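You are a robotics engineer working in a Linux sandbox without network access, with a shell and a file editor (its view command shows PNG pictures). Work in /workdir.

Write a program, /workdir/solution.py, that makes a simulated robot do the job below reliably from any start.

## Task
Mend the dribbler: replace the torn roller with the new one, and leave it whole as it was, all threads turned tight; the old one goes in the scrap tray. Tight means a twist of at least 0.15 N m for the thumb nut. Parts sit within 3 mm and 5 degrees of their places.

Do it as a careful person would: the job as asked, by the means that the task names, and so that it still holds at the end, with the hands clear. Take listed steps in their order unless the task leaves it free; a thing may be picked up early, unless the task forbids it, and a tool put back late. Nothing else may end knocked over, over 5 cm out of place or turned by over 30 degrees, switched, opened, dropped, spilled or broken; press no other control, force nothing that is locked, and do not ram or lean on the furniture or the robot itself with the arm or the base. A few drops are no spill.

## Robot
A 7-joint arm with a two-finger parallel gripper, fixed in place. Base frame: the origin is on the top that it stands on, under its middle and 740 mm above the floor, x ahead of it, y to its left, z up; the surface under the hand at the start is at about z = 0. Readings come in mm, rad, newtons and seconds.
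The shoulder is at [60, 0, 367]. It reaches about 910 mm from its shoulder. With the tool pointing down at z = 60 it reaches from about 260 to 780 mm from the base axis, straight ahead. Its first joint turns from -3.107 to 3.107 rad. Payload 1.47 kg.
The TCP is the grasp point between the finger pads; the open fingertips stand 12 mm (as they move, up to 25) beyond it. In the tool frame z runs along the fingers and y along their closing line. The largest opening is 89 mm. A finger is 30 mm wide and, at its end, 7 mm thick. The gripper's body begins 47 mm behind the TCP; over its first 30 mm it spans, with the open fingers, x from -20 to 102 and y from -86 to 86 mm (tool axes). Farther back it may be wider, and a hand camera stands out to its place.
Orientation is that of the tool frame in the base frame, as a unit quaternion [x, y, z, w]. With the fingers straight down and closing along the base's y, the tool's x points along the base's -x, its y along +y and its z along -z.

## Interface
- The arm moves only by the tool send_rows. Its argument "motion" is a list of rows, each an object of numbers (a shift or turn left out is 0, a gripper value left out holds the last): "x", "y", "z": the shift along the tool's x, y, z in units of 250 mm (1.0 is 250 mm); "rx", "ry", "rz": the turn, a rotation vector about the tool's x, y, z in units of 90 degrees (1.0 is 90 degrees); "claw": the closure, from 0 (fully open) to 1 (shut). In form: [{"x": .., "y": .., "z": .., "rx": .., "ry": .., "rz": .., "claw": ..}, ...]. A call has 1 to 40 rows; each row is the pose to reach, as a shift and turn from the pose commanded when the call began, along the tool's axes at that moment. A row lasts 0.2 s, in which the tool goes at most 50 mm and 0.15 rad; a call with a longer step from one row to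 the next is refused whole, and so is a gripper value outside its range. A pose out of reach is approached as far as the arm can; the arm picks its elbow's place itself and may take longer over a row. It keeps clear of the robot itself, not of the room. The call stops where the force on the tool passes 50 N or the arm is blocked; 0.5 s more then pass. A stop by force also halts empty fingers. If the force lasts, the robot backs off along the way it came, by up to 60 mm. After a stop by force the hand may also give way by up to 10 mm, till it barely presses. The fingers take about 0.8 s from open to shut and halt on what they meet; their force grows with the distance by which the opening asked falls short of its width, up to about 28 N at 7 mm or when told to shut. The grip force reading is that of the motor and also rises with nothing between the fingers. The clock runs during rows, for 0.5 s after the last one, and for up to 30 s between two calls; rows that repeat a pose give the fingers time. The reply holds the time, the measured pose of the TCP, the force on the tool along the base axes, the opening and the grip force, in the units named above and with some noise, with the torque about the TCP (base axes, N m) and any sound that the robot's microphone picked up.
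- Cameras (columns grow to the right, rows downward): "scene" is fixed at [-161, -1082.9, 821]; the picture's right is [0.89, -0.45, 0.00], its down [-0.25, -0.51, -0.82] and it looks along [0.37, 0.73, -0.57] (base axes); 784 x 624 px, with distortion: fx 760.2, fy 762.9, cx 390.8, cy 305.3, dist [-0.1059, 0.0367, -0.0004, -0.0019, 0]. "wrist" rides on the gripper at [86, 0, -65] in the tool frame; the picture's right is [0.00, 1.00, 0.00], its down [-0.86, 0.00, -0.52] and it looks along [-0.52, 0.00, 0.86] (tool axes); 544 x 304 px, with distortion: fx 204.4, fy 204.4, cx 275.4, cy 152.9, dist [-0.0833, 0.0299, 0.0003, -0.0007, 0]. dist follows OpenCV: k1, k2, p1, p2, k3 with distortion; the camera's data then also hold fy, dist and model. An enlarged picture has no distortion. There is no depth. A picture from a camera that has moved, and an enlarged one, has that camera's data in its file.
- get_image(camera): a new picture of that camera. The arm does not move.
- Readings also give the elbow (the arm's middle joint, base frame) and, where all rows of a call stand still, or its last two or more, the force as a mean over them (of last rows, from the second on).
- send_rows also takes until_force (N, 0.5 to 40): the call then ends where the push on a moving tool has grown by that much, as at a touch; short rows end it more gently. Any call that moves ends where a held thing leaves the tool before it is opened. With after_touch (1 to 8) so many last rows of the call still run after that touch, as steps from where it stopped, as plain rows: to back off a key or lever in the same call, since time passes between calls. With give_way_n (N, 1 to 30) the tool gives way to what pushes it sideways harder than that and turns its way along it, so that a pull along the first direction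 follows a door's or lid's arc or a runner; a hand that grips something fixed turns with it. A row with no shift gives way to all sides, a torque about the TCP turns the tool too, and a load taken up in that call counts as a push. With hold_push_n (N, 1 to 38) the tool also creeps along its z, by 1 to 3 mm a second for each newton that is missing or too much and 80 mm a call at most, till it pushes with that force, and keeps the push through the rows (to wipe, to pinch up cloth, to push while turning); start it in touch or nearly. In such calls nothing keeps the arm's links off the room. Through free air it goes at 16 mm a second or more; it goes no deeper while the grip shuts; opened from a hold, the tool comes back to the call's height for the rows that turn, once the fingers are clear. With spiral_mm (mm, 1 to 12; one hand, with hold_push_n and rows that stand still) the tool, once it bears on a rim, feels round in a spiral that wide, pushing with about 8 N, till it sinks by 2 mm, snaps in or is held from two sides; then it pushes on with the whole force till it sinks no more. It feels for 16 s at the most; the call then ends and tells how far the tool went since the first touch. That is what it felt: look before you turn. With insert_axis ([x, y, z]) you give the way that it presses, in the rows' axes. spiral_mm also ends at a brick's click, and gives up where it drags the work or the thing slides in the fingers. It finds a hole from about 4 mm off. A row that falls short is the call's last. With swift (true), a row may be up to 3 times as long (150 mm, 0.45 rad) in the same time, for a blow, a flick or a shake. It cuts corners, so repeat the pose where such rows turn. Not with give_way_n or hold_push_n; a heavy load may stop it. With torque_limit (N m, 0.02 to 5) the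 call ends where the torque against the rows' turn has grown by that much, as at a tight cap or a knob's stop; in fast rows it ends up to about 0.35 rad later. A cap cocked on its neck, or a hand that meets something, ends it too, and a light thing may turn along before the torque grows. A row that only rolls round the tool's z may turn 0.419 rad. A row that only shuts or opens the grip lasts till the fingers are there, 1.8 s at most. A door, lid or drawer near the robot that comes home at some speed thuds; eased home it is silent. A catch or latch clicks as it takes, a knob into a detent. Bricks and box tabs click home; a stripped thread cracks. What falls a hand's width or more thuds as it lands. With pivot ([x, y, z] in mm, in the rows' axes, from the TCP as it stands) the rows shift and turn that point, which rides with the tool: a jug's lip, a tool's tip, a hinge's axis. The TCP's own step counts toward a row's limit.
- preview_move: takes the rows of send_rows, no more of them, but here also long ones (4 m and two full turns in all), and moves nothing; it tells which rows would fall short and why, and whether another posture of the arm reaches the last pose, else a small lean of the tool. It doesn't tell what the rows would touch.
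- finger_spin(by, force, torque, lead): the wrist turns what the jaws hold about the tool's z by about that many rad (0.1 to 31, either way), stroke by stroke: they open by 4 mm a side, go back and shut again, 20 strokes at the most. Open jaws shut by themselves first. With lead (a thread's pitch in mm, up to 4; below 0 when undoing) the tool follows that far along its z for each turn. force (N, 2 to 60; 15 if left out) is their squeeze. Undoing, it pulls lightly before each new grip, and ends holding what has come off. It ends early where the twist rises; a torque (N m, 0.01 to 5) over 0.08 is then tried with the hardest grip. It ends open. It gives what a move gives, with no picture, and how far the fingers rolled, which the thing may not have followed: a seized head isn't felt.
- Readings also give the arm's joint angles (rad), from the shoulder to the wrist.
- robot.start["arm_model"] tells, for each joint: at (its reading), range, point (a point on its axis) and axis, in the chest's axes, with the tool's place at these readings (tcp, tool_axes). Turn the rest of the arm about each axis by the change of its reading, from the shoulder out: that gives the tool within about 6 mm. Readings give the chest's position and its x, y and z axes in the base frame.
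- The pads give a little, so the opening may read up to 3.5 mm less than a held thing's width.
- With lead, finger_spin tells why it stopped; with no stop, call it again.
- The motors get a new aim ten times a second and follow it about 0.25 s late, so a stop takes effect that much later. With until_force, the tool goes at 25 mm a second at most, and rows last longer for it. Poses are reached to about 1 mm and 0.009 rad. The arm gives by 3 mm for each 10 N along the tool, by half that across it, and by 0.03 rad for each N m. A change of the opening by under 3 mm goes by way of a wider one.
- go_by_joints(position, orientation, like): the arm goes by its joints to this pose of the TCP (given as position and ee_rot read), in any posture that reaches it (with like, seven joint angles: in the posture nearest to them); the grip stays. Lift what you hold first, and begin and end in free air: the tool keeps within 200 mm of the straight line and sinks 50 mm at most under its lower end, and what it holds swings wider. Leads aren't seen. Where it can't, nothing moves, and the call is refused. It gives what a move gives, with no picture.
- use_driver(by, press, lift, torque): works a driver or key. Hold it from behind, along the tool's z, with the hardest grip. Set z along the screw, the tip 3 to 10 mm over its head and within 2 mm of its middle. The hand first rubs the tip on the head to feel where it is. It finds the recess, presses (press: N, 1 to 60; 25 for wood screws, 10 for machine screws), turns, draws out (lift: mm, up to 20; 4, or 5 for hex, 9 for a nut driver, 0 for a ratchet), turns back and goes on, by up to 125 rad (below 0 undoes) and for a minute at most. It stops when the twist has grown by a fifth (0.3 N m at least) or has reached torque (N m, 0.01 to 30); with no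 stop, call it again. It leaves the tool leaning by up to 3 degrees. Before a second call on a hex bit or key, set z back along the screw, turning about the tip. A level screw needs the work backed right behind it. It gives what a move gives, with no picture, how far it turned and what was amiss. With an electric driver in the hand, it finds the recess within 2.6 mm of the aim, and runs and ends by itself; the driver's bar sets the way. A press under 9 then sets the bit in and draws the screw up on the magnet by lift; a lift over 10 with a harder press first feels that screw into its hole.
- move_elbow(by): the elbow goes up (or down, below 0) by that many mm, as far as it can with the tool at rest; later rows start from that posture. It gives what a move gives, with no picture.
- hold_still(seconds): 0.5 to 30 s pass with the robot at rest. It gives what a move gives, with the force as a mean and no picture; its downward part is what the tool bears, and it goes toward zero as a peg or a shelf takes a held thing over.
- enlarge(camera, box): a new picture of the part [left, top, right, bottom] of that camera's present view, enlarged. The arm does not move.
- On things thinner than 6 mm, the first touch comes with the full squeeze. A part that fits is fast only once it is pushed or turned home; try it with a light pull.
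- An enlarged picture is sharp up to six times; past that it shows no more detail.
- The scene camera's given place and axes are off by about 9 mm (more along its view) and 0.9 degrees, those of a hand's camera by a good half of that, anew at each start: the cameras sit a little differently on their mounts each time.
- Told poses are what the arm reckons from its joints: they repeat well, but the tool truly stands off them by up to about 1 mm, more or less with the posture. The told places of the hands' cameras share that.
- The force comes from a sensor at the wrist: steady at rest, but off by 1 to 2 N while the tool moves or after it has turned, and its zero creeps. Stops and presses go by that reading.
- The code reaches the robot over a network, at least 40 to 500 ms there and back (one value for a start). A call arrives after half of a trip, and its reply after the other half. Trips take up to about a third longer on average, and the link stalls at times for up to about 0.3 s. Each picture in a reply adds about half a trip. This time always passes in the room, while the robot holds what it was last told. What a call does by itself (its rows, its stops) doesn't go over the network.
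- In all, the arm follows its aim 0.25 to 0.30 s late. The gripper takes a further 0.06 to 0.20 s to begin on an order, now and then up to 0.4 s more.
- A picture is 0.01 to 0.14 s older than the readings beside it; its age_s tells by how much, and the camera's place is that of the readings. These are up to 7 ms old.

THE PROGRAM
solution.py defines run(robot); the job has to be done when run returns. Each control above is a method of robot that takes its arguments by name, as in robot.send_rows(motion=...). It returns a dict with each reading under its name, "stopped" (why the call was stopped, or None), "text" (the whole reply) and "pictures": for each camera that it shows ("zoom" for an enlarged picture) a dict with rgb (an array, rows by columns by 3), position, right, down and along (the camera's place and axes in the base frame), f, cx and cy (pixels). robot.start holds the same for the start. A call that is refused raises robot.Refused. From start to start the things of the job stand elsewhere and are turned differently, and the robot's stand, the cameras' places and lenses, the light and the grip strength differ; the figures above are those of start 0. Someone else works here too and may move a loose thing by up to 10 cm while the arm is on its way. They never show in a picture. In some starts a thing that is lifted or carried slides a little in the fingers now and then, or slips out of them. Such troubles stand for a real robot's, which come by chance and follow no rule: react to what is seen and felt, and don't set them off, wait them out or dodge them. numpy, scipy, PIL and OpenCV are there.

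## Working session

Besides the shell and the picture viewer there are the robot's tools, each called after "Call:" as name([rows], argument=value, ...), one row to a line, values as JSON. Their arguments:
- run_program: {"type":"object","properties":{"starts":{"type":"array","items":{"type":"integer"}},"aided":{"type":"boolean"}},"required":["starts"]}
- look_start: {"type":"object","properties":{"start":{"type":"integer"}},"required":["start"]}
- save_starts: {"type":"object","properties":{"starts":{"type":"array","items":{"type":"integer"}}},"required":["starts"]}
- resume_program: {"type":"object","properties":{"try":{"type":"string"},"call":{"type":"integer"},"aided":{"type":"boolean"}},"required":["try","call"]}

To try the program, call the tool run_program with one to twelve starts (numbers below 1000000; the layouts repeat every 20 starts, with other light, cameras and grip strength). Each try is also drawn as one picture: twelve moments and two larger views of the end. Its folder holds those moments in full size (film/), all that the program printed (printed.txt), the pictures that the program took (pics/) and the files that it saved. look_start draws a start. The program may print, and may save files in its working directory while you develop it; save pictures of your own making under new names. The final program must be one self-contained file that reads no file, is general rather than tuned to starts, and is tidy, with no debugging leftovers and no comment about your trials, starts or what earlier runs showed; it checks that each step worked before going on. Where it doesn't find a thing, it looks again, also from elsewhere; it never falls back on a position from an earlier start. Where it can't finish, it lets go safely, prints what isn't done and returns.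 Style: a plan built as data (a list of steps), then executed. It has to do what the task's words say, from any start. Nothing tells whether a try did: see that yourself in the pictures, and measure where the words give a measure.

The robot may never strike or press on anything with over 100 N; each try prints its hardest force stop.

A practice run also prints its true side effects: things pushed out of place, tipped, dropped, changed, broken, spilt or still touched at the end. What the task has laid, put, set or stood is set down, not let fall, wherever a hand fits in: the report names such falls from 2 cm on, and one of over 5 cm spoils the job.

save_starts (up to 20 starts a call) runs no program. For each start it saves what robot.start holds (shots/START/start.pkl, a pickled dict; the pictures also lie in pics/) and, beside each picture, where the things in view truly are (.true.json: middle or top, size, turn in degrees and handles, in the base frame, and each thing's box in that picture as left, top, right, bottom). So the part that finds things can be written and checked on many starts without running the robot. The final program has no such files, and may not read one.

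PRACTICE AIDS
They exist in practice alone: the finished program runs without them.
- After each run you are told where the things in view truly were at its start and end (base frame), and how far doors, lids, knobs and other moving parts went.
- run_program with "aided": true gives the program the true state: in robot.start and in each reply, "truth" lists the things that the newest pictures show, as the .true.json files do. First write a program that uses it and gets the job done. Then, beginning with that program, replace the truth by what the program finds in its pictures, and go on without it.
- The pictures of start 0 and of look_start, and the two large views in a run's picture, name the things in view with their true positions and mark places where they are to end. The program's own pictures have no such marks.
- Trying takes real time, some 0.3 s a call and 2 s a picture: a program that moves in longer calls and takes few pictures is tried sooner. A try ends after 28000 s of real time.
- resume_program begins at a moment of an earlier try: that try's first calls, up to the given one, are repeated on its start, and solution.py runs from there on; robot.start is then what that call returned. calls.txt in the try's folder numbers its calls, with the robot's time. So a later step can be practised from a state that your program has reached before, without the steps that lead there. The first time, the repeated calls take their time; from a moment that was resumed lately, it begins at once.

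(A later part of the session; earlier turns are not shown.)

```bash
cd /workdir; cat sol_job.py
```

```text
# ---------------------------------------------------------------- the job

SURVEY = 400.0              # the TCP's height for wide views, well over the leaflet
HIGH = 345.0                # the TCP's height for passing the leaflet
CLEAR = 130.0               # what travels stays this high, over the dribbler
PADS = 16.0                 # from the TCP to the middle of the closed pads
FINGER_CORNER = (-15.0, 0.0, 24.5)      # in the tool frame
CAMERA = (86.0, 0.0, -65.0)  # the wrist camera in the tool frame
SLANT = 1.05                # the most that the hand can lean over the table
TURNING_TWISTS = np.outer([1.6, 1.9, 1.3, 2.2], [1, -1]).ravel()    # yaws off outward that suit that lean
TIGHT = 0.22                # N m to reach on the nut, safely over the 0.15 asked

# A held part, how it lay, its place in the tool frame, its yaw less the tool's, and the tool's lean at the grip.
Hold = namedtuple("Hold", "part shape offset turn lean")


def grip_position(lie, yaw, lean):
    """The TCP's place that has the middle of the pads on a part."""
    return lie.place + (lie.shape.hang - PADS) * UP - PADS * tool_axes(yaw, lean)[:, 2]


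def extent(shapes):
    """How far any of some shapes runs from its place."""
    return max(max(shape.width / 2 + shape.length, shape.height / 2) for shape in shapes)


def slant_position(lie):
    """The TCP's place that has the lower corners of the slanted fingers on the table beside a part."""
    return lie.place + lie.shape.corner_at * heading(lie.yaw) - tool_axes(lie.yaw, SLANT) @ FINGER_CORNER


class Job:
    def __init__(self, robot):
        self.arm = Arm(robot)
        self.eyes = Eyes(robot, self.arm)
        self.overviews = []
        self.sides = cycle((0.0, 0.7, -0.7))        # each new try at measuring looks from other sides
        self.regrip = False                         # the present grip has proved bad
        self.dribbler = self.table = self.tray = self.hold = None
        self.loose = {}                             # parts off the dribbler, where they were last known
        self.mounted = {NUT, PLATE, GEAR, TORN}
        self.strayed = set()                        # loose parts that may lie elsewhere, and any way up

    # ---- places

    def seat(self, part):
        along, height = part.seat
        return Lie(part, self.dribbler.place + along * heading(self.dribbler.yaw) + height * UP, self.dribbler.yaw)

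    def middle(self):
        return self.dribbler.place + STUD / 2 * heading(self.dribbler.yaw)

    def along(self, pose):
        """Of the two tool yaws along a pose's direction, the one that suits the wrist."""
        return pose.yaw + np.pi * (np.cos(pose.yaw - self.arm.outward(pose.place)) < 0)

    def in_tray(self, place):
        return within(place, self.tray, np.subtract(TRAY_HALF, 5))

    def support(self, place):
        """The height of what a part would stand on at a place."""
        if within(place, board_of(self.dribbler), BOARD_HALF):
            return BOARD_TOP
        return TRAY_FLOOR if self.in_tray(place) else 0.0

    def heights(self, without):
        return self.table.heights(self.tray, [lie for part, lie in self.loose.items() if part is not without])

    def spot_merits(self, part):
        """For each cell of the table, how well it suits for laying a part down; minus infinity if not at all."""
        table, heights = self.table, self.heights(part)
        low, tall = table.distances((heights > 3) | ~table.seen), table.distances(heights > 70)
        radius = self.arm.radius(table.points)
        merit = np.minimum(np.minimum(low / 70, tall / 120), 1) - apart(table.points, self.middle()) / 2000
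        merit[(radius < 290) | (radius > 600) | (low < 45)] = -np.inf
        if np.isinf(merit.max()):
            raise Failure("there is no free place on the table")
        return merit

    def free_spot(self, part):
        """A bare place near the dribbler with room for the hand."""
        return self.table.points.reshape(-1, 3)[self.spot_merits(part).argmax()]

    def roomiest_yaw(self, part, lie):
        """The tool's yaw with the most room, and the least twist of the wrist, for gripping a part."""
        outward = self.arm.outward(lie.place)
        if lie.shape is PLATE:
            yaws = lie.yaw + np.array([0, -0.3, 0.3, np.pi, np.pi - 0.3, np.pi + 0.3])
            at_seat = yaws - lie.yaw + self.dribbler.yaw - self.arm.outward(self.dribbler.place)
            cost = 3 * abs(np.sin(yaws - lie.yaw)) / 0.3 + 100 * (abs(wrap(at_seat)) > 2.9)
        elif lie.shape.length:
            yaws, cost = lie.yaw + np.array([0, np.pi]), 0
        else:
            yaws, cost = outward + np.arange(-2.7, 2.71, 0.15), 0
        twist = abs(wrap(yaws - outward))
        poses = [(grip_position(lie, yaw, 0.0), tool_axes(yaw)) for yaw in yaws]
        room = self.table.hand_room(self.heights(part), poses, lie.shape.width + 16)
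        return yaws[np.argmax(np.minimum(room, 25) - 3 * twist - 100 * (twist > 2.9) - cost)]

    def roomiest_turn(self, part, lies):
        """Of some ways for a fallen part to lie, the best for turning it over, if the arm can do so in any."""
        shape = lies[0].shape
        stages = [[(slant_position(lie) + rise * UP, lie.yaw, lean)
                   for rise, lean in ((0, SLANT), (shape.length, SLANT - shape.turn))] for lie in lies]
        poses = [(position, tool_axes(yaw, lean)) for pair in stages for position, yaw, lean in pair]
        heights = np.maximum(self.heights(part), HIGH * self.table.wall)
        room = self.table.hand_room(heights, poses, shape.width + 16).reshape(-1, 2).min(axis=1)
        for i in np.argsort(-np.minimum(room, 30), kind="stable")[:60]:
            if room[i] > 15 and all(self.arm.at_ease(*stage) for stage in stages[i]):
                return lies[i]
        return None

    def turning_place(self, part, shape):
        """A bare place and a yaw where a fallen part can be turned over."""
        merits, spots = self.spot_merits(part)[::5, ::5].ravel(), self.table.points[::5, ::5].reshape(-1, 3)
        merits[abs(self.arm.radius(spots) - 460) > 110] = -np.inf
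        lies = [Lie(shape, spots[i], self.arm.outward(spots[i]) + twist) for i in np.argsort(-merits)[:250]
                for twist in TURNING_TWISTS if np.isfinite(merits[i])]
        lie = lies and self.roomiest_turn(part, lies)
        if not lie:
            raise Failure(f"there is no room to turn the {part.name} over")
        return lie

    def lean_for(self, position, yaw):
        """The least lean that reaches a position and the air over it."""
        beyond = position + 12 * heading(self.arm.outward(position))
        for lean in (0.0, 0.25, 0.5, 0.75):
            if all(self.arm.posture(beyond + rise * UP, yaw, lean)[1] for rise in (0, CLEAR)):
                return lean
        raise Failure("the part is out of reach")

    # ---- moving about

    def clear_height(self):
        return CLEAR + (self.hold.shape.hang if self.hold else 25)

    def travel(self, position, yaw, lean=0.0, opening=None):
        """Go over everything to above a position."""
        arm = self.arm
        height = self.clear_height()
        if arm.aim[0][2] < height - 1:
            arm.to_height(height)
        arm.right_elbow()
        goal = position * FLAT + max(height, position[2]) * UP
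        if self.table and self.table.hand_room(self.table.fixed, arm.route(goal, yaw, lean), 40).min() < 25:
            arm.to_height(HIGH)
            arm.move(goal * FLAT + HIGH * UP, yaw, lean)
        arm.move(goal, yaw, lean, opening)

    def view_from_above(self, place, height, twist=0.0):
        """Bring the wrist camera high over a place, as far as the arm easily reaches."""
        arm, outward = self.arm, self.arm.outward(place)
        radius = np.clip(arm.radius(place), 330, 600)
        self.travel(arm.shoulder + radius * heading(outward) + height * UP, outward + twist,
                    np.clip((arm.radius(place) - radius) / 400, 0, 0.5))
        return self.eyes.look()

    # ---- finding things

    def find_dribbler(self):
        arm = self.arm
        arm.to_height(SURVEY)
        for camera, twist in (("scene", None), ("wrist", None), ("wrist", 0.0), ("scene", None),
                              ("wrist", 1.6), ("wrist", -1.6)):
            if twist is not None:
                arm.swing(arm.aim[0], arm.outward(arm.position) + twist)
            view = self.eyes.look(camera)
            for guess in view.spot(BOARD, "red", 108, arm.shoulder, 750, 5, ALL_ROUND, 8):
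                board = guess.place + BOARD[None, :, :3] * [0.8, 0.8, 1] @ turned(guess.yaw).T
                if guess.score < 0.4 or view.sample(view.coloured("red"), board).mean() > 0.3:
                    continue
                self.dribbler = self.confirm_dribbler(guess.place, camera)
                if self.dribbler:
                    return
        raise Failure("the dribbler is not in sight")

    def confirm_dribbler(self, stud, camera):
        """The dribbler's pose, if a close picture shows the nut there and the bush beside it."""
        view = self.eyes.zoom(stud + 105 * UP, 75, camera)
        nut = view.match(NUT.outline, stud * FLAT + NUT.seat[1] * UP, 20)
        places = grid(nut.place * FLAT + PLATE.seat[1] * UP, STUD + 5, 0.8)
        places = places[abs(apart(places, nut.place) - STUD) < 5]
        for bush in view.guesses(BUSH, places, [0.0], 0.45 * view.scale(nut.place), 1):
            if min(nut.score, bush.score) > 0.35 and nut.score + bush.score > 0.85:
                return Pose(bush.place * FLAT, bearing(nut.place - bush.place))
        return None

    def measure_dribbler(self):
        """View the dribbler from all sides, which also shows how the wrist camera truly sits."""
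        arm, eyes, side = self.arm, self.eyes, next(self.sides)
        over, outward = self.middle() + SURVEY * UP, arm.outward(self.middle())
        arm.to_height(SURVEY)
        arm.swing(over, outward)
        self.overviews = [eyes.look()]
        arm.move(over, outward, 0.5)
        self.overviews.append(eyes.look())
        for twist in (side, 1.6 + side, -1.6 + side):
            arm.move(over, outward + twist, 0.0)
            guesses = eyes.look().spot(BOARD, "red", 108, self.seat(NUT).place * FLAT, 70, 3,
                                       self.dribbler.yaw + np.radians(np.arange(-24, 25, 4)))
            seen = guesses and self.confirm_dribbler(guesses[0].place, "wrist")
            if seen:
                break
        else:
            raise Failure("the dribbler is not under the hand")
        self.dribbler = seen
        middle, outward, shots = self.middle(), arm.outward(self.middle()) + side, []
        for height, twist, radius in ((260, 0, 58), (170, 2.0, 46), (170, 0, 46), (170, -2.0, 46)):
            arm.move(middle + height * UP - 10 * heading(outward + twist), outward + twist, 0.0, opening=50)
            arm.rest()
            shots.append((eyes.zoom(self.middle() + 108 * UP, radius).picture, arm.position, arm.axes))
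            if len(shots) == 1:
                self.dribbler = eyes.calibrate([shots[0][0]], self.dribbler)
        eyes.tie_to_arm(shots)
        self.dribbler = eyes.calibrate([shot[0] for shot in shots], self.dribbler)

    def survey(self):
        """Map the table, and find the tray and the new roller before anything is undone."""
        views = [View(view.picture, self.eyes.corrections["wrist"]) for view in self.overviews]
        self.table = Table(views, self.dribbler)
        self.find_tray(self.middle(), views)
        roller = self.search_part(NEW, [NEW], self.middle())
        if not roller:
            raise Failure("the new roller is not in sight")
        self.loose[NEW] = roller

    def search(self, finder, around, views=()):
        """Try a finder on the given views, then on new ones from several places; None if it finds nothing."""
        def more():
            for view in views:
                yield view, "wrist"
            yield self.view_from_above(around, 300), "wrist"
            yield self.eyes.look("scene"), "scene"
            for twist in (1.7, -1.7):
                yield self.view_from_above(around, SURVEY, twist), "wrist"
                yield self.eyes.look("scene"), "scene"

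        return next(filter(None, (finder(view, camera) for view, camera in more())), None)

    def find_tray(self, around, views=()):
        tray = self.search(self.tray_in, around, views)
        if not tray:
            raise Failure("the scrap tray is not in sight")
        self.tray = tray

    def tray_in(self, view, camera):
        for guess in view.spot(TRAY, "red", 10, self.middle(), 480, 5, ALL_ROUND[:30], 3):
            floor = guess.place + grid(10 * UP, 40, 8) @ turned(guess.yaw).T
            if guess.score > 0.35 and view.sample(view.coloured("red"), floor).mean() > 0.6:
                return view.match(TRAY, guess.place, 6, guess.yaw + np.radians([-4, 0, 4]), step=2)
        return None

    def search_part(self, part, shapes, around, ruled_out=()):
        """Check the likeliest places of a part in close pictures."""
        def finder(view, camera):
            for place in self.likely_places(view, part, shapes, around)[:8]:
                close = self.eyes.zoom(place + part.height / 2 * UP, extent(shapes) + 16, camera)
                lie = close.identify(shapes, place, 16)
                if lie and all(apart(lie.place, other) > 20 for other in ruled_out):
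                    return lie
            return None

        return self.search(finder, around)

    def likely_places(self, view, part, shapes, around):
        """Guesses from a wide view, the best first. One that may be a known thing counts for less."""
        heights, ranked, places = self.heights(part), [], []
        for shape in shapes:
            for guess in view.spot(shape.outline[::2], shape.colour, shape.height, around * FLAT, 470, 2.5,
                                   ALL_ROUND[::2] if shape.length else [0.0], 30,
                                   lambda spots: self.table.at(heights, spots) < 25):
                top = guess.place + shape.height * UP
                for level in (BOARD_TOP, TRAY_FLOOR, 0.0):
                    place = guess.place + (top - view.position) * level / (top - view.position)[2]
                    if self.support(place) == level:
                        break
                doubt = (self.table.meets_sight(heights, view.position, top) + (level > 0) / 2
                         + within(place, self.tray, np.add(TRAY_HALF, 20)) / 2)
                ranked.append((guess.score - 0.4 * doubt, place))
        for _, place in sorted(ranked, key=lambda pair: -pair[0]):
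            if all(apart(place, other) > 14 for other in places):
                places.append(place)
        return places

    def sight(self, lie, reach, camera="wrist"):
        """How a part lies in a close picture, if that is within reach of how it is thought to."""
        shape, place, yaw = lie
< truncated lines 290-384 >
...f.hold.turn if lie.shape.length else 0))
            self.strayed.add(part)
        raise Failure(f"the {part.name} cannot be got upright in the fingers")

    def take(self, part):
        """Grip a part, on the dribbler or off it, and lift it clear."""
        if self.hold:
            return
        if part in self.mounted:
            self.take_mounted(part)
        else:
            self.take_loose(part)

    def lose(self, part, place):
        self.loose[part] = Lie(part, place * FLAT + self.support(place) * UP, 0.0)
        self.strayed.add(part)

    def lift(self, part, lie):
        arm = self.arm
        self.hold = Hold(part, lie.shape, arm.axes.T @ (lie.place - arm.position), lie.yaw - arm.yaw, arm.lean)
        self.regrip = False
        if part in self.mounted:
            if arm.to_height(PIN_TOP + 4 + part.hang, step=5, until_force=15):
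                self.hold = None
                raise Failure(f"the {part.name} does not come off")
            self.mounted.remove(part)
        self.loose.pop(part, None)
        self.strayed.discard(part)
        arm.to_height(self.clear_height())

    def turn_over(self, part):
        """Grip a fallen part aslant, tip the hand the other way and set it down; tell whether there was room."""
        shape, place, yaw = self.loose[part]
        yaws = [yaw] if shape.length else self.arm.outward(place) + TURNING_TWISTS
        lies = [Lie(shape, place, yaw) for yaw in yaws]
        if part is NEW:     # its ends are alike
            lies.append(Lie(shape, place + 20 * heading(yaw), yaw + np.pi))
        lie = place[2] == 0 and self.roomiest_turn(part, lies)
        if lie:
            self.lose(part, lie.place - (0 if part is PLATE else 30) * heading(lie.yaw))
            self.tip(lie)
        return bool(lie)

    def tip(self, lie):
        arm, shape, position = self.arm, lie.shape, slant_position(lie)
        self.travel(position, lie.yaw, 0.0, shape.width + 16)
        try:
            arm.move(arm.aim[0], lean=SLANT)
            arm.to_height(position[2] + shape.height + 10)
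            if arm.feel_to(position[2] - 5, 4) and arm.position[2] > position[2] + 5:
                raise Failure(f"the slanted hand met something over the {shape.name}")
            arm.shift(1.5 * UP)
            arm.grip(shape.width)
            arm.to_height(55 + shape.length)
            arm.move(arm.aim[0], lean=SLANT - shape.turn)
        finally:
            if arm.held_width:
                arm.feel_to(15, 4)
            arm.open(shape.width + 16)
            arm.to_height(self.clear_height())
            arm.move(arm.aim[0], lean=0.0)

    def tool_for(self, place):
        """Where the tool, turned as it is now, has the held part's foot at a place."""
        return place - self.arm.aim[1] @ self.hold.offset

    def set_down(self, place, yaw, tilt=0.0):
        """Stand the held part on what is at a place, and let go."""
        arm, (part, shape, offset, turn, lean) = self.arm, self.hold
        self.travel(place - tool_axes(yaw, lean + tilt) @ offset, yaw, lean + tilt)
        level = self.tool_for(place)[2]
        arm.to_height(level + 35)
        if not arm.feel_to(place[2] + 15, 4) or arm.position[2] > level + 12:
            self.table.avoid(place)
            raise Failure(f"the {part.name} did not come to rest at the expected height")
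        self.loose[part] = Lie(shape, place, arm.yaw + turn)
        self.hold = None
        arm.open(shape.width + 16)
        arm.to_height(place[2] + shape.height + 50)

    def park(self, part):
        """Take a part and stand it on a free place."""
        self.take(part)
        spot, (_, shape, _, turn, lean) = self.free_spot(part), self.hold
        if shape.length:
            yaw = self.along(Pose(spot, self.dribbler.yaw))
            spot = spot - shape.length / 2 * heading(yaw + turn)
        else:
            yaw = self.arm.outward(spot) if lean > 0.1 else self.roomiest_yaw(part, Lie(shape, spot, 0.0))
        self.set_down(spot, yaw)
        found = self.sight(self.loose[part], 16)
        if not found:
            self.strayed.add(part)
            raise Failure(f"the {part.name} is not standing where it was put")
        self.loose[part] = found

    def scrap(self, part):
        """Set a part down in the tray."""
        arm = self.arm
        if part in self.strayed and part not in self.mounted:
            self.examine(part)
            if self.in_tray(self.loose[part].place):
                return
        self.take(part)
        self.find_tray(self.tray.place)
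        outward = arm.outward(self.tray.place)
        radius = arm.radius(self.tray.place)
        spot = self.tray.place + np.clip(np.clip(radius, 280, 640) - radius, -34, 34) * heading(outward)
        self.set_down(spot + TRAY_FLOOR * UP, outward, -0.11 if arm.radius(spot) < 260 else 0.0)
        self.find_tray(self.tray.place)
        if not self.in_tray(spot):
            self.strayed.add(part)
            raise Failure(f"the tray is no longer around the place of the {part.name}")

    # ---- fitting parts

    def check_hold(self):
        """See whether the held part is still square in the fingers, and note how far it has slid and turned."""
        arm, (part, _, offset, turn, _) = self.arm, self.hold
        arm.rest()
        found = self.sight(Lie(part, arm.position + arm.axes @ offset, arm.yaw + turn), 10)
        if not found:
            return False
        ahead, aside, _ = arm.axes.T @ (found.place - arm.position) - offset
        # Seen from the camera's side, a part that has sunk looks shifted toward that side.
        slide = ahead * (CAMERA[2] + part.height - offset[2]) / (offset[0] + ahead - CAMERA[0]) if ahead > 1.2 else 0
        self.hold = self.hold._replace(offset=offset + [0, 0, slide], turn=found.yaw - arm.yaw)
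        return -1.5 < ahead < 7 and abs(aside) < 1.5

    def hold_over(self, seat, yaw):
        hand = seat.yaw - self.hold.turn if seat.shape.length else self.along(seat) if yaw is None else yaw
        self.travel(seat.place - tool_axes(hand) @ self.hold.offset, hand)

    def bring(self, part, yaw=None):
        """Hold a part over its seat, square in the fingers."""
        for _ in range(3):
            self.take(part)
            if self.hold.shape is part and self.hold.lean < 0.1 and not self.regrip:
                self.hold_over(self.seat(part), yaw)
                if self.check_hold():
                    self.hold_over(self.seat(part), yaw)
                    return
            self.park(part)
            self.strayed.add(part)
        raise Failure(f"the {part.name} does not stay square in the fingers")

    def seek_bore(self, level, force):
        self.arm.send([self.arm.aim] * 3, hold_push_n=8, spiral_mm=4)
        self.arm.move(self.arm.aim[0], lean=0.0)        # the spiral leaves the tool leaning a little
        self.arm.feel_to(level - 5, force)

    def lower_on_pin(self, part, foot, force):
        """Lower the held part over its pin until its foot is at a height, feeling for the bore if need be."""
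        arm = self.arm
        level = self.tool_for(foot * UP)[2]
        arm.to_height(self.tool_for((PIN_TOP + 7) * UP)[2])
        arm.feel_to(level - 5, force)
        for slack in (1.7, 3.0):
            if arm.position[2] > level + slack:
                self.seek_bore(level, force)
        if not -3.5 < arm.position[2] - level < 3.0:
            self.regrip = True
            raise Failure(f"the {part.name} does not go home")

    def fit(self, part):
        """Put a part on its seat and push it home."""
        self.bring(part)
        self.lower_on_pin(part, part.seat[1], 8)
        self.hold = None
        self.mounted.add(part)
        self.arm.open(part.width + 16)
        self.arm.to_height(CLEAR + 25)

    # ---- the thread

    def comes_free(self):
        """Try the gripped nut with a light pull."""
        arm = self.arm
        height = arm.aim[0][2]
        arm.to_height(height + 3)
        if arm.position[2] > height + 1.8:
            return True
        arm.to_height(height)
        return False

    def unscrew(self):
        arm, seat = self.arm, self.seat(NUT)
        if NUT not in self.mounted:
            return
        self.travel(seat.place, arm.outward(seat.place) - 2.3, 0.0, NUT.width + 12)
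        arm.wind_to(2.3)
        level = seat.place[2] + NUT.hang
        if arm.feel_to(level, 8) and arm.position[2] > level + 3:
            raise Failure("the fingers met something on their way down to the nut")
        for stroke in range(14):
            arm.grip(NUT.width)
            arm.shift(UP)
            arm.roll(-4.6)
            risen = min((stroke + 1) * PITCH * 4.6 / (2 * np.pi), THREAD + 0.5)
            arm.move(seat.place + (NUT.hang + risen) * UP)
            if self.comes_free():
                self.lift(NUT, Lie(NUT, seat.place * FLAT + (arm.position[2] - NUT.hang) * UP, arm.yaw))
                return
            arm.open(NUT.width + 10)
            arm.wind_to(2.3)
        raise Failure("the nut does not come off")

    def start_nut(self):
        """Set the nut on the stud and turn it until the thread holds it."""
        arm, seat = self.arm, self.seat(NUT)
        self.bring(NUT, arm.outward(seat.place) + 2.2)
        self.lower_on_pin(NUT, seat.place[2] + THREAD, 5)
        for _ in range(3):
            arm.to_height(arm.position[2] - 1.5)
            arm.roll(2.2 - arm.joints[6], torque_limit=0.1)
            arm.to_height(arm.position[2])
            if not self.comes_free():
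                self.hold = None
                self.mounted.add(NUT)
                arm.open(NUT.width + 10)
                return
            arm.wind_to(-2.2)
            arm.feel_to(arm.position[2] - 8, 5)
            self.seek_bore(arm.position[2], 5)
        self.regrip = True
        raise Failure("the thread does not take the nut")

    def regrip_nut(self, risen, wrist):
        arm, seat = self.arm, self.seat(NUT)
        if apart(arm.position, seat.place) > 5 or arm.position[2] > CLEAR + 10:
            self.travel(seat.place, arm.outward(seat.place) - wrist, 0.0, NUT.width + 12)
        arm.wind_to(wrist)
        arm.move(seat.place + (NUT.hang + risen) * UP, lean=0.0, step=10)
        arm.grip(NUT.width)

    def run_down_nut(self):
        """Turn the nut stroke by stroke until it bears on the plate."""
        arm = self.arm
        for stroke in range(14):
            self.regrip_nut(max(THREAD - 0.56 * (stroke + 1), 0), -2.2)
            arm.shift(-0.6 * UP)
            seated = arm.roll(4.4, torque_limit=0.1)
            arm.open(NUT.width + 10)
            if seated:
                return
        raise Failure("the nut does not come down on the plate")

    def tighten_nut(self):
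        arm = self.arm
        for torque in (TIGHT, 0.9 * TIGHT, 0.82 * TIGHT):
            self.regrip_nut(0, -0.8)
            tight = arm.roll(1.6, step=0.05, torque_limit=torque)
            arm.open(NUT.width + 10)
            if tight:
                return
        raise Failure("the twist on the nut does not rise far enough")

    def inspect(self):
        """Draw the hand clear and see that the nut and the plate are down in their places."""
        arm = self.arm
        self.travel(self.middle() + 170 * UP, arm.outward(self.middle()) + next(self.sides), 0.0, 50)
        for part in (NUT, PLATE):
            seat = self.seat(part)
            view = self.eyes.zoom(seat.place + part.height * UP, 24)
            found = view.match(BUSH if part is PLATE else part.outline, seat.place, 8)
            if found.score < 0.8 * part.clarity or apart(found.place, seat.place) > 1.5:
                raise Failure(f"the {part.name} is not down in its place")
        arm.to_height(CLEAR + 130)

    # ---- trouble

    def recover(self):
        """Come back to a safe state: over everything, with a free part held or with open fingers."""
        arm = self.arm
        if self.hold and not arm.held_width:
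            part, self.hold = self.hold.part, None
            self.lose(part, arm.position)
            if apart(arm.position, self.seat(part).place) < 8:
                self.mounted.add(part)      # it has likely slid down its pin
        if not self.hold and arm.opening > 2:
            arm.open(max(arm.opening, 20) + 12)
        if arm.position[2] < self.clear_height():
            arm.to_height(self.clear_height(), step=15)

    def put_away(self):
        if self.hold:
            spot = self.free_spot(self.hold.part)
            self.set_down(spot, self.arm.outward(spot))

    def withdraw(self):
        if self.arm.held_width:
            self.arm.feel_to(15, 4)
        self.hold = None
        self.arm.open(max(self.arm.opening, 20) + 12)
        self.arm.to_height(max(self.arm.position[2], CLEAR + 130))


# The steps after a vital one depend on it.
Step = namedtuple("Step", "title action parts vital", defaults=((), True))

PLAN = [
    Step("find the dribbler", Job.find_dribbler),
    Step("measure the dribbler", Job.measure_dribbler),
    Step("find the tray and the new roller", Job.survey),
    Step("unscrew the thumb nut", Job.unscrew),
    Step("lay the thumb nut aside", Job.park, [NUT]),
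    Step("lay the side plate aside", Job.park, [PLATE]),
    Step("lay the drive gear aside", Job.park, [GEAR]),
    Step("take the torn roller off", Job.take, [TORN]),
    Step("put the torn roller in the scrap tray", Job.scrap, [TORN], vital=False),
    Step("fit the new roller", Job.fit, [NEW]),
    Step("fit the drive gear", Job.fit, [GEAR]),
    Step("fit the side plate", Job.fit, [PLATE]),
    Step("start the thumb nut on its thread", Job.start_nut),
    Step("run the thumb nut down", Job.run_down_nut),
    Step("tighten the thumb nut", Job.tighten_nut),
    Step("check the dribbler with the hand clear", Job.inspect),
]
TRIES = 6


def attempt(robot, title, action, *arguments):
    """Run an action and tell whether it worked."""
    try:
        action(*arguments)
    except (Failure, robot.Refused) as trouble:
        print(f"{title}: {trouble}")
        return False
    return True


def carry_out(robot, job, step):
    """Try a step until it works. If it never does, end with the hand empty and clear."""
    for _ in range(TRIES):
        if attempt(robot, step.title, step.action, job, *step.parts):
            return True
        any(attempt(robot, "draw back", job.recover) for _ in range(2))
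    any(attempt(robot, "set down what is held", job.put_away) for _ in range(TRIES))
    attempt(robot, "let go", job.withdraw)
    return False


def run(robot):
    job, undone = Job(robot), []
    for index, step in enumerate(PLAN):
        if not carry_out(robot, job, step):
            undone += PLAN[index:] if step.vital else [step]
            if step.vital:
                break
    if undone:
        print("Not done: " + "; ".join(step.title for step in undone))
    else:
        print("The dribbler is mended and the torn roller is in the scrap tray.")
```

```bash
cd /workdir; cat sol_robot.py
```

```text
# ---------------------------------------------------------------- the arm

class Arm:
    """Moves the tool to poses given as position, yaw and lean, and watches what it holds."""

    FULL_OPENING = 88.9

    def __init__(self, robot):
        self.robot = robot
        self.model = {key: np.array(value) for key, value in robot.start["arm_model"].items()}
        self.chest = np.array(robot.start["chest position"]), np.array(robot.start["chest axes"]).T
        self.shoulder = (self.chest[0] + self.chest[1] @ self.model["point"][0]) * FLAT
        self.held_width = None
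        self.read(robot.start)

    def read(self, reply, aim=None):
        """Take in a reply. Without an aim, the commanded pose is the measured one."""
        self.position = np.array(reply["position"], float)
        self.axes = Rotation.from_quat(reply["ee_rot"]).as_matrix()
        self.joints = np.array(reply["joint angles"])
        self.elbow = np.array(reply["elbow"], float)
        self.opening = reply["grip_width"]
        self.aim = aim or (self.position, self.axes)
        if self.held_width and abs(self.opening - self.held_width) > 4:
            self.held_width = None
            raise Failure("the part slipped out of the fingers")

    @property
    def yaw(self):
        return bearing(self.aim[1][:, 1]) + np.pi / 2

    @property
    def lean(self):
        return np.arcsin(self.aim[1][2, 0])

    def outward(self, position):
        """The yaw that has the camera on the far side, with the wrist in mid range."""
        return bearing(position - self.shoulder)

    def radius(self, position):
        return apart(position, self.shoulder)

    def forward(self, joints):
        model = self.model
        axes = model["axis"] / np.linalg.norm(model["axis"], axis=1)[:, None]
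        turn, shift = np.eye(3), np.zeros(3)
        for step, point in zip(Rotation.from_rotvec(axes * (joints - model["at"])[:, None]).as_matrix(),
                               model["point"]):
            shift, turn = shift + turn @ (point - step @ point), turn @ step
        origin, chest = self.chest
        return origin + chest @ (turn @ model["tcp"] + shift), chest @ turn @ model["tool_axes"].T

    def posture(self, position, yaw, lean=0.0):
        """Joint angles with the elbow upright for a pose, and whether they reach it."""
        axes, (low, high) = tool_axes(yaw, lean), self.model["range"].T

        def miss(joints):
            at, facing = self.forward(joints)
            return np.r_[at - position, 200 * Rotation.from_matrix(facing @ axes.T).as_rotvec(), 3 * joints[2]]

        outward = self.outward(position)
        first = np.clip([outward, 0.3, 0, 1.7, 0, 1.2, wrap(outward - yaw)], low + 0.01, high - 0.01)
        result = least_squares(miss, first, bounds=(low, high))
        return result.x, np.linalg.norm(result.fun[:6]) < 1

    def at_ease(self, position, yaw, lean):
        """Whether a pose is reached with the elbow upright and the wrist clear of its limits."""
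        joints, reached = self.posture(position, yaw, lean)
        return reached and abs(joints[2]) < 0.15 and joints[5] > 0.3 and abs(joints[6]) < 2.97

    def swing(self, position, yaw):
        """Go by the joints into the plain posture for an upright pose."""
        axes = tool_axes(yaw)
        reply = self.robot.go_by_joints(position=position.tolist(),
                                        orientation=Rotation.from_matrix(axes).as_quat().tolist(),
                                        like=self.posture(position, yaw)[0].tolist())
        self.read(reply, None if reply["stopped"] else (position, axes))

    def right_elbow(self):
        """Raise the elbow if it has wandered aside, where it could meet a wall."""
        if abs((self.elbow - self.shoulder) @ heading(self.outward(self.position) + np.pi / 2)) > 70:
            reply = self.robot.move_elbow(by=200)
            self.read(reply, None if reply["stopped"] else self.aim)

    def send(self, poses, opening=None, **options):
        """Run through poses; tell whether a stop that the options ask for ended the call."""
        origin, axes = self.aim
        rows = []
        for position, facing in poses:
            shift = axes.T @ (position - origin) / 250
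            turn = Rotation.from_matrix(axes.T @ facing).as_rotvec() / (np.pi / 2)
            rows.append(dict(zip(("x", "y", "z", "rx", "ry", "rz"), map(float, np.r_[shift, turn]))))
            if opening is not None:
                rows[-1]["claw"] = float(np.clip(1 - opening / self.FULL_OPENING, 0, 1))
        return self.send_rows(rows, poses[-1], **options)

    def send_rows(self, rows, end, **options):
        origin = self.aim[0]
        reply = self.robot.send_rows(motion=rows, **options)
        stop, short = reply["stopped"] or "", "out of reach" in reply["text"]
        if "as far along as the tool got" in reply["text"]:
            way = (end[0] - origin) / max(np.linalg.norm(end[0] - origin), 1e-6)
            end = origin + way * (way @ (reply["position"] - origin)), end[1]
        elif stop or short or "hold_push_n" in options:
            end = None
        self.read(reply, end)
        if short:
            raise Failure("a pose is out of reach")
        if stop and not (options and ("asked" in stop or "hold_push_n" in options)):
            raise Failure(f"the arm was stopped: {stop}")
        return bool(stop)

    def route(self, position, yaw=None, lean=None, step=40.0):
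        """Poses on a straight line, turning the way round that keeps the wrist within its range."""
        origin, turn = self.aim[0], 0.0
        if yaw is not None:
            outward = self.outward(origin)
            twist = self.joints[6] + wrap(outward - self.yaw - self.joints[6])
            turn = wrap(self.outward(position) - outward) + twist - wrap(self.outward(position) - yaw)
        tip = 0.0 if lean is None else lean - self.lean
        count = int(np.ceil(max(np.linalg.norm(position - origin) / step, np.hypot(turn, tip) / 0.13, 1)))
        return [(origin + t * (position - origin), tool_axes(self.yaw + t * turn, self.lean + t * tip))
                for t in np.arange(1, count + 1) / count]

    def move(self, position, yaw=None, lean=None, opening=None, step=40.0, **options):
        poses = self.route(position, yaw, lean, step)
        size = 40 if yaw is None else 20        # keeps the turn of one call under half a round
        return any(self.send(poses[i:i + size], opening, **options) for i in range(0, len(poses), size))

    def shift(self, way, **options):
        return self.move(self.aim[0] + way, **options)

    def to_height(self, z, **options):
        return self.move(self.aim[0] * FLAT + z * UP, **options)

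    def feel_to(self, z, force):
        """Go slowly to a height; tell whether something was touched on the way."""
        return self.to_height(z, step=4, until_force=force)

    def roll(self, angle, step=0.41, **options):
        """Roll about the fingers' axis; above zero is the way that tightens."""
        count = max(int(np.ceil(abs(angle) / step)), 1)
        rows = [{"rz": float(angle * (i + 1) / count / (np.pi / 2))} for i in range(count)]
        return self.send_rows(rows, (self.aim[0], self.aim[1] @ turned(angle)), **options)

    def wind_to(self, wrist):
        self.right_elbow()
        self.roll(wrist - self.joints[6])

    def open(self, width):
        self.held_width = None
        self.send([self.aim], width)

    def rest(self):
        self.send([self.aim])

    def grip(self, width):
        self.send([self.aim], 0)
        if abs(self.opening - width) > 2.5:
            raise Failure(f"the fingers closed to {self.opening:.0f} mm instead of {width:.0f} mm")
        self.held_width = width


# ---------------------------------------------------------------- the cameras

class Eyes:
    def __init__(self, robot, arm):
        self.robot, self.arm = robot, arm
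        self.lenses = robot.start["pictures"]
        self.start = arm.position, arm.axes
        self.corrections = {"wrist": np.zeros(9), "scene": np.zeros(9)}

    def look(self, camera="wrist"):
        return View(self.robot.get_image(camera=camera)["pictures"][camera], self.corrections[camera])

    def zoom(self, point, radius, camera="wrist"):
        """An enlarged picture of what lies within a radius of a point."""
        wide = View(self.lenses[camera], self.corrections[camera])
        if camera == "wrist":
            point = self.start[0] + self.start[1] @ self.arm.axes.T @ (point - self.arm.position)
        half = wide.size / wide.size[1] * np.clip(radius * wide.scale(point), wide.size[1] / 12, wide.size[1] / 2)
        centre = np.clip(wide.project(point), half, wide.size - half)
        box = [int(round(edge)) for edge in (*(centre - half), *(centre + half))]
        return View(self.robot.enlarge(camera=camera, box=box)["pictures"]["zoom"], self.corrections[camera])

    def tie_to_arm(self, shots):
        """Find how the wrist camera's told place stands off the arm's readings, from shots at several yaws."""
        rows = np.vstack([np.c_[axes, np.eye(3, 2)] for _, _, axes in shots])
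        offsets = np.concatenate([picture["position"] - position for picture, position, _ in shots])
        self.corrections["wrist"][6:8] = -np.linalg.lstsq(rows, offsets, rcond=None)[0][3:]

    def calibrate(self, pictures, dribbler):
        """Fit the wrist camera's mount and the dribbler's pose to pictures of the nut and the bush."""
        def view(picture, x):
            return View(picture, np.r_[x[:6], self.corrections["wrist"][6:]])

        def marks(x):
            return np.array([[*x[6:8], 0]]) + [STUD * heading(x[8]) + (NUT.seat[1] + NUT.height) * UP,
                                               (PLATE.seat[1] + PLATE.height) * UP]

        def misses(x):
            out = [0.2 * x[:6] / [4, 4, 8, 0.008, 0.008, 0.008]]
            for picture, index, pixel in seen:
                camera, mark = view(picture, x), marks(x)[index]
                out.append((camera.project(mark) - pixel) / camera.scale(mark))
            return np.concatenate(out)

        x = np.r_[self.corrections["wrist"][:6], dribbler.place[:2], dribbler.yaw]
        for reach in (14, 5):
            seen = []
            for picture in pictures:
                for index, (outline, top) in enumerate(((NUT.outline, NUT.height), (BUSH, PLATE.height))):
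                    found = view(picture, x).match(outline, marks(x)[index] - top * UP, reach)
                    if found.score > 0.35:
                        seen.append((picture, index, view(picture, x).project(found.place + top * UP)))
            x = least_squares(misses, x, loss="soft_l1", f_scale=0.3,
                              x_scale=[1, 1, 1, 0.005, 0.005, 0.005, 1, 1, 0.02]).x
        agreeing = np.sum(np.linalg.norm(misses(x)[6:].reshape(-1, 2), axis=1) < 0.8)
        if agreeing < 2 * len(pictures) - len(pictures) // 3:
            raise Failure("the views of the dribbler do not agree")
        self.corrections["wrist"][:6] = x[:6]
        return Pose(np.r_[x[6:8], 0.0], x[8])


# ---------------------------------------------------------------- room on the table

class Table:
    """Heights of what stands around the dribbler, on a grid."""

    CELL, REACH = 4.0, 480.0
    LEVELS = np.arange(4.5, 280, 8)

    def __init__(self, views, dribbler):
        self.points = grid(dribbler.place, self.REACH, self.CELL)
        board = board_of(dribbler)
        self.seen, busy = np.zeros((2, *self.points.shape[:2]), bool)
        for view in views:
            shown = view.shows(self.points)
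            rgb = cv2.GaussianBlur(view.sample(view.picture["rgb"], self.points), (0, 0), 0.8) + 10
            level, warmth = rgb.max(axis=2), np.log(rgb[..., 0] / rgb[..., 2])
            near = shown & (apart(self.points, dribbler.place) < 230)
            bare = near & (level < np.median(level[near]))
            other = (abs(warmth - np.median(warmth[bare])) > 0.17) | (level > 2 * np.median(level[bare]))
            loose = view.sample(view.coloured("red") | view.coloured("blue"), self.points) > 0.3
            busy |= shown & other & ~ndimage.binary_dilation(loose, iterations=3)
            self.seen |= shown
        busy &= ~within(self.points, board, np.add(BOARD_HALF, 20))
        busy = ndimage.binary_opening(busy, iterations=1)
        busy = ndimage.binary_fill_holes(busy | ndimage.binary_closing(busy, iterations=6))
        # There may be a wall where the map ends, and where the bare table ends behind the dribbler.
        self.wall = (busy | ~self.seen) & ((self.points - board.place) @ heading(board.yaw + np.pi / 2) > 300)
        self.wall[[0, -1]] = self.wall[:, [0, -1]] = True
        # Unknown things are taken to rise from their edges; only the leaflet is tall.
        self.fixed = 1.8 * self.distances(~busy)
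        leaflet = max((view.match(LEAFLET, board.place + turned(board.yaw) @ [0, 160, 0], 200,
                                  board.yaw + np.radians(np.arange(-30, 31, 2.5)), step=8) for view in views),
                      key=lambda found: found.score)
        if leaflet.score > 0.4:
            along, back, _ = np.moveaxis((self.points - leaflet.place) @ turned(leaflet.yaw), 2, 0)
            under = (abs(along) < LEAFLET_HALF + 5) & (back > -5) & (back < LEAFLET_DEPTH + 5)
            face = LEAFLET_TOP[2] * np.minimum((back + 8) / LEAFLET_TOP[1], 1)
            self.fixed = np.maximum(np.minimum(self.fixed, 25), face * under)
        for pose, half, height in ((board, BOARD_HALF, BOARD_TOP), (board, (42, 18), NUT.seat[1] + NUT.height),
                                   (Pose(np.array([0.0, 43, 0]), 0.0), (142, 177), 102)):    # the robot's stand
            self.fixed = np.maximum(self.fixed, height * within(self.points, pose, half))

    def avoid(self, place):
        self.seen &= apart(self.points, place) > 25

    def heights(self, tray, lies):
        """The map with the tray and the loose parts in it."""
        rim = within(self.points, tray, TRAY_HALF) & ~within(self.points, tray, np.subtract(TRAY_HALF, 8))
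        heights = np.maximum.reduce([self.fixed, TRAY_RIM * rim, TRAY_FLOOR * within(self.points, tray, TRAY_HALF)])
        for shape, place, yaw in lies:
            middle = Pose(place + shape.length / 2 * heading(yaw), yaw)
            covered = within(self.points, middle, ((shape.width + shape.length) / 2, shape.width / 2))
            heights = np.maximum(heights, (place[2] + shape.height) * covered)
        return heights

    def at(self, heights, points):
        return ndimage.map_coordinates(heights, (points - self.points[0, 0])[:, :2].T / self.CELL, order=0, cval=99)

    def meets_sight(self, heights, eye, point):
        """Whether the line of sight through a point meets anything taller than the board."""
        ray = eye + np.outer((eye[2] - self.LEVELS) / (eye[2] - point[2]), point - eye)
        return np.any(self.at(heights, ray) > np.maximum(self.LEVELS, BOARD_TOP))

    def distances(self, blocked):
        return self.CELL * ndimage.distance_transform_edt(~blocked)

    def hand_room(self, heights, poses, opening):
        """For each pose of the tool, how far the hand stays from everything."""
        gap = opening / 2
        sections = ((22, -15, 15, gap + 8), (0, -15, 15, gap + 20), (-20, -20, 20, gap + 42),
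                    (-47, -40, 40, gap + 42), (-47, 0, 105, 28), (-95, -85, 105, 60),
                    *((z, -60, 60, 60) for z in (-145, -195, -245, -295)))
        hand = np.array([(x, y, z) for z, back, front, side in sections
                         for x in np.linspace(back, front, 12) for y in np.linspace(-side, side, 12)])
        free = np.array([self.distances(heights > level) for level in self.LEVELS])
        room = []
        for position, axes in poses:
            points = position + hand @ axes.T
            layers = np.maximum(np.searchsorted(self.LEVELS, points[:, 2]) - 1, 0)
            cells = (points - self.points[0, 0])[:, :2] / self.CELL
            gaps = ndimage.map_coordinates(free, [layers, *cells.T], order=1, mode="nearest")
            room.append(gaps.min() - 100 * np.mean(gaps < 1))
        return np.array(room)
```

```bash
cd /workdir; sed -n 286,392p sol_job.py; cat show.py; cat devlog.py
```

```text
    def sight(self, lie, reach, camera="wrist"):
        """How a part lies in a close picture, if that is within reach of how it is thought to."""
        shape, place, yaw = lie
        middle = place + shape.length / 2 * heading(yaw) + shape.height * UP
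        view = self.eyes.zoom(middle, (shape.width + shape.length) / 2 + reach + 4, camera)
        found = view.match(shape.outline, place, reach, yaw + shape.yaws(12))
        return Lie(shape, found.place, found.yaw) if found.score > shape.clarity else None

    def look_round(self, place, radius):
        """Close views of a place from three sides."""
        arm, outward = self.arm, self.arm.outward(place)
        over, yaws = arm.shoulder + np.clip(arm.radius(place), 270, 680) * heading(outward), outward + np.array([2, 0, -2])
        for height in (CLEAR + 25, 210, 280, HIGH):
            poses = [(over + height * UP, tool_axes(yaw)) for yaw in yaws]
            if self.table.hand_room(self.table.fixed, poses, 60).min() > 25:
                break
        views = []
        for yaw in yaws:
            self.travel(over + height * UP, yaw, 0.0, 60)
            views.append(self.eyes.zoom(place + 10 * UP, radius))
        return Views(views)

    def examine(self, part):
        """Find a strayed part, and see from close by which way up it lies."""
        shapes, around, ruled_out = [part, *FALLEN[part]], self.loose[part].place, []
        for _ in range(6):
            place = self.loose[part].place
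            lie = self.look_round(place, extent(shapes) + 24).identify(shapes, place, 20)
            if not lie:
                ruled_out.append(place)
                lie = self.search_part(part, shapes, around, ruled_out[1:])
                if not lie:
                    break
            elif self.support(lie.place) == lie.place[2]:
                self.loose[part] = lie
                self.strayed.remove(part)
                return
            self.lose(part, lie.place)
        self.lose(part, around)
        self.mounted.add(part)      # what is not on the table may have slid back down its pin
        raise Failure(f"the {part.name} is not in sight")

    # ---- taking and leaving parts

    def approach(self, part):
        """Come down to just over a loose part, following it by sight; returns where to grip it, unless it is gone."""
        arm, lie = self.arm, self.loose[part]
        shape, outward = lie.shape, arm.outward(lie.place)
        lean = 0.0 if shape.length else self.lean_for(lie.place + shape.hang * UP, outward)
        yaw = outward if lean else self.roomiest_yaw(part, lie)
        self.travel(grip_position(lie, yaw, lean), yaw, lean, shape.width + 16)
        for reach in (25, 6):
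            found = self.sight(self.loose[part], reach)
            self.loose[part] = found or lie
            if not found or apart(found.place, lie.place) > 12:
                self.strayed.add(part)
                return None
            position = grip_position(found, yaw + found.yaw - lie.yaw, lean)
            arm.move(position * FLAT + (lie.place[2] + shape.height + 42) * UP, yaw + found.yaw - lie.yaw)
        return position

    def close_on(self, shape, level):
        if self.arm.feel_to(level, 8) and self.arm.position[2] > level + 3:
            raise Failure(f"the fingers met something on their way down to the {shape.name}")
        self.arm.grip(shape.width)

    def take_mounted(self, part):
        seat = self.seat(part)
        position = grip_position(seat, seat.yaw, 0.0)
        self.travel(position, self.along(seat), 0.0, part.width + 16)
        self.arm.to_height(seat.place[2] + part.height + 36)
        try:
            self.close_on(part, position[2])
        except Failure:
            self.mounted.remove(part)       # what is not on its pin is on the table
            self.lose(part, seat.place)
            raise
        self.lift(part, seat)

    def take_loose(self, part):
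        """Lift a loose part. One that has fallen over is stood up first, unless it is scrap."""
        for _ in range(9):
            if part in self.strayed:
                self.examine(part)
            lie = self.loose[part]
            usable = lie.shape is part or part is TORN
            if not usable and self.turn_over(part):
                continue
            position = self.approach(part)
            if position is None:
                continue
            self.strayed.add(part)
            self.close_on(lie.shape, position[2])
            self.lift(part, self.sight(self.loose[part], 4) or self.loose[part])
            if usable:
                return
            _, spot, yaw = self.turning_place(part, lie.shape)
            self.set_down(spot, yaw - (self.hold.turn if lie.shape.length else 0))
            self.strayed.add(part)
        raise Failure(f"the {part.name} cannot be got upright in the fingers")

    def take(self, part):
        """Grip a part, on the dribbler or off it, and lift it clear."""
        if self.hold:
            return
        if part in self.mounted:
import json,sys,numpy as np
from scipy.spatial.transform import Rotation as Rot
d,a,b=sys.argv[1],sys.argv[2],sys.argv[3];names=sys.argv[4:]
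L=[json.loads(l) for l in open(f'runs/{d}/log.jsonl')]
if not a.isdigit(): k=[r['n'] for r in L if a in r['tag']][0]; a,b=k,k+int(b)
for r in L:
    if int(a)<=r['n']<=int(b):
        T=' '.join(f"{t['name'].split()[0]}{[int(x) for x in t['centre']]}y{t['yaw']:.0f}t{t['tilt']}" for t in r['truth'] or [] if any(n in t['name'] for n in names) and 'centre' in t)
        tag='.'.join(r['tag'].split('.')[-3:])
        if r['position']: print(r['n'],tag[-34:],r['position'],'w',r['grip_width'],'F',np.round(r['contact_force']).astype(int).tolist(),'Tz',r['wrist_torque'][2],'j7',round(r['joint angles'][6],1),'STOP' if r['stopped'] else '',T,r['heard'] or '')
        else: print(r['n'],tag[-34:],T)


# ---- development logging (not part of the final program)
import json, sys, traceback
class Log:
    def __init__(s,robot): s.robot=robot; s.start=robot.start; s.Refused=robot.Refused; s.f=open('log.jsonl','w'); s.n=0; s.last=robot.start
    def __getattr__(s,name):
        def f(**k):
            st=[x.name for x in traceback.extract_stack() if x.name not in('run','attempt','carry_out','f','send','send_rows','_run','<lambda>','<genexpr>','more','move')]
            tag='.'.join(st[st.index('run0')+1:] if 'run0' in st else st[-4:])
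            r=getattr(s.robot,name)(**k); s.n+=1
            if 'position' in r: s.last=r
            pic=None
            for c,p in r.get('pictures',{}).items():
                pic=f'p{s.n:03d}_{tag}'
                cv2.imwrite(pic+'.png',p['rgb'][:,:,::-1])
                json.dump(dict(cam={a:(b.tolist() if hasattr(b,'tolist') else b) for a,b in p.items() if a!='rgb'},camera=k.get('camera'),truth=r.get('truth'),pos=s.last['position'],q=s.last['ee_rot'],w=s.last['grip_width'],fix=JOB[0].eyes.corrections['wrist'].tolist()),open(pic+'.json','w'))
            s.f.write(json.dumps(dict(n=s.n,call=name,tag=tag,pic=pic,opt={a:b for a,b in k.items() if a!='motion'},**{a:r.get(a) for a in ('time','position','ee_rot','grip_width','gripper_force','contact_force','wrist_torque','joint angles','stopped','truth')},heard=[l for l in r['text'].split('\n') if 'heard' in l or 'sound' in l]))+'\n'); s.f.flush()
            return r
        return f
JOB=[]
_init=Job.__init__
def _i(s,r): JOB.append(s); _init(s,r)
Job.__init__=_i
_match=View.match
def _m(s,outline,near,reach,*a,**k):
    r=_match(s,outline,near,reach,*a,**k)
    open('match.txt','a').write(f"{JOB[0].arm.robot.n} {len(outline)} near {np.round(near,1)} d {np.round((r.place-near)[:2],1)} yaw {np.degrees(r.yaw):.1f} q {r.score:.2f}\n"); return r
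View.match=_m
_run=run
def run0(robot): _run(robot)
def run(robot):
    L=Log(robot)
    try: run0(L)
    except Exception: print(traceback.format_exc()[-900:])
    print('t',L.last['time'],'calls',L.n)
```

```bash
cd /workdir; cat runs/024_start238/printed.txt | tail -30; ls runs/024_start238 | head -20; tail -40 runs/024_start238/calls.txt | head -5; cat runs/024_start406/printed.txt | tail -20
```

```text
put the torn roller in the scrap tray: the torn roller did not come to rest at the expected height
put the torn roller in the scrap tray: the torn roller did not come to rest at the expected height
put the torn roller in the scrap tray: the torn roller did not come to rest at the expected height
put the torn roller in the scrap tray: the torn roller did not come to rest at the expected height
put the torn roller in the scrap tray: the torn roller did not come to rest at the expected height
put the torn roller in the scrap tray: the torn roller did not come to rest at the expected height
Not done: put the torn roller in the scrap tray
t 475.9 calls 319
calls.txt
film
film.png
log.jsonl
match.txt
p002_find_dribbler.look.json
p002_find_dribbler.look.png
p003_find_dribbler.confirm_dribbler.zoom.json
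p003_find_dribbler.confirm_dribbler.zoom.png
p006_measure_dribbler.look.json
p006_measure_dribbler.look.png
p008_measure_dribbler.look.json
p008_measure_dribbler.look.png
p010_measure_dribbler.look.json
p010_measure_dribbler.look.png
p011_measure_dribbler.confirm_dribbler.zoom.json
p011_measure_dribbler.confirm_dribbler.zoom.png
p014_measure_dribbler.zoom.json
p014_measure_dribbler.zoom.png
p017_measure_dribbler.zoom.json
280 416.0 s send_rows
281 416.9 s send_rows
282 418.1 s send_rows
283 418.9 s send_rows
284 421.7 s send_rows
tighten the thumb nut: the twist on the nut does not rise far enough
tighten the thumb nut: the twist on the nut does not rise far enough
tighten the thumb nut: the twist on the nut does not rise far enough
tighten the thumb nut: the twist on the nut does not rise far enough
tighten the thumb nut: the twist on the nut does not rise far enough
tighten the thumb nut: the twist on the nut does not rise far enough
Not done: tighten the thumb nut; check the dribbler with the hand clear
t 606.6 calls 355
```

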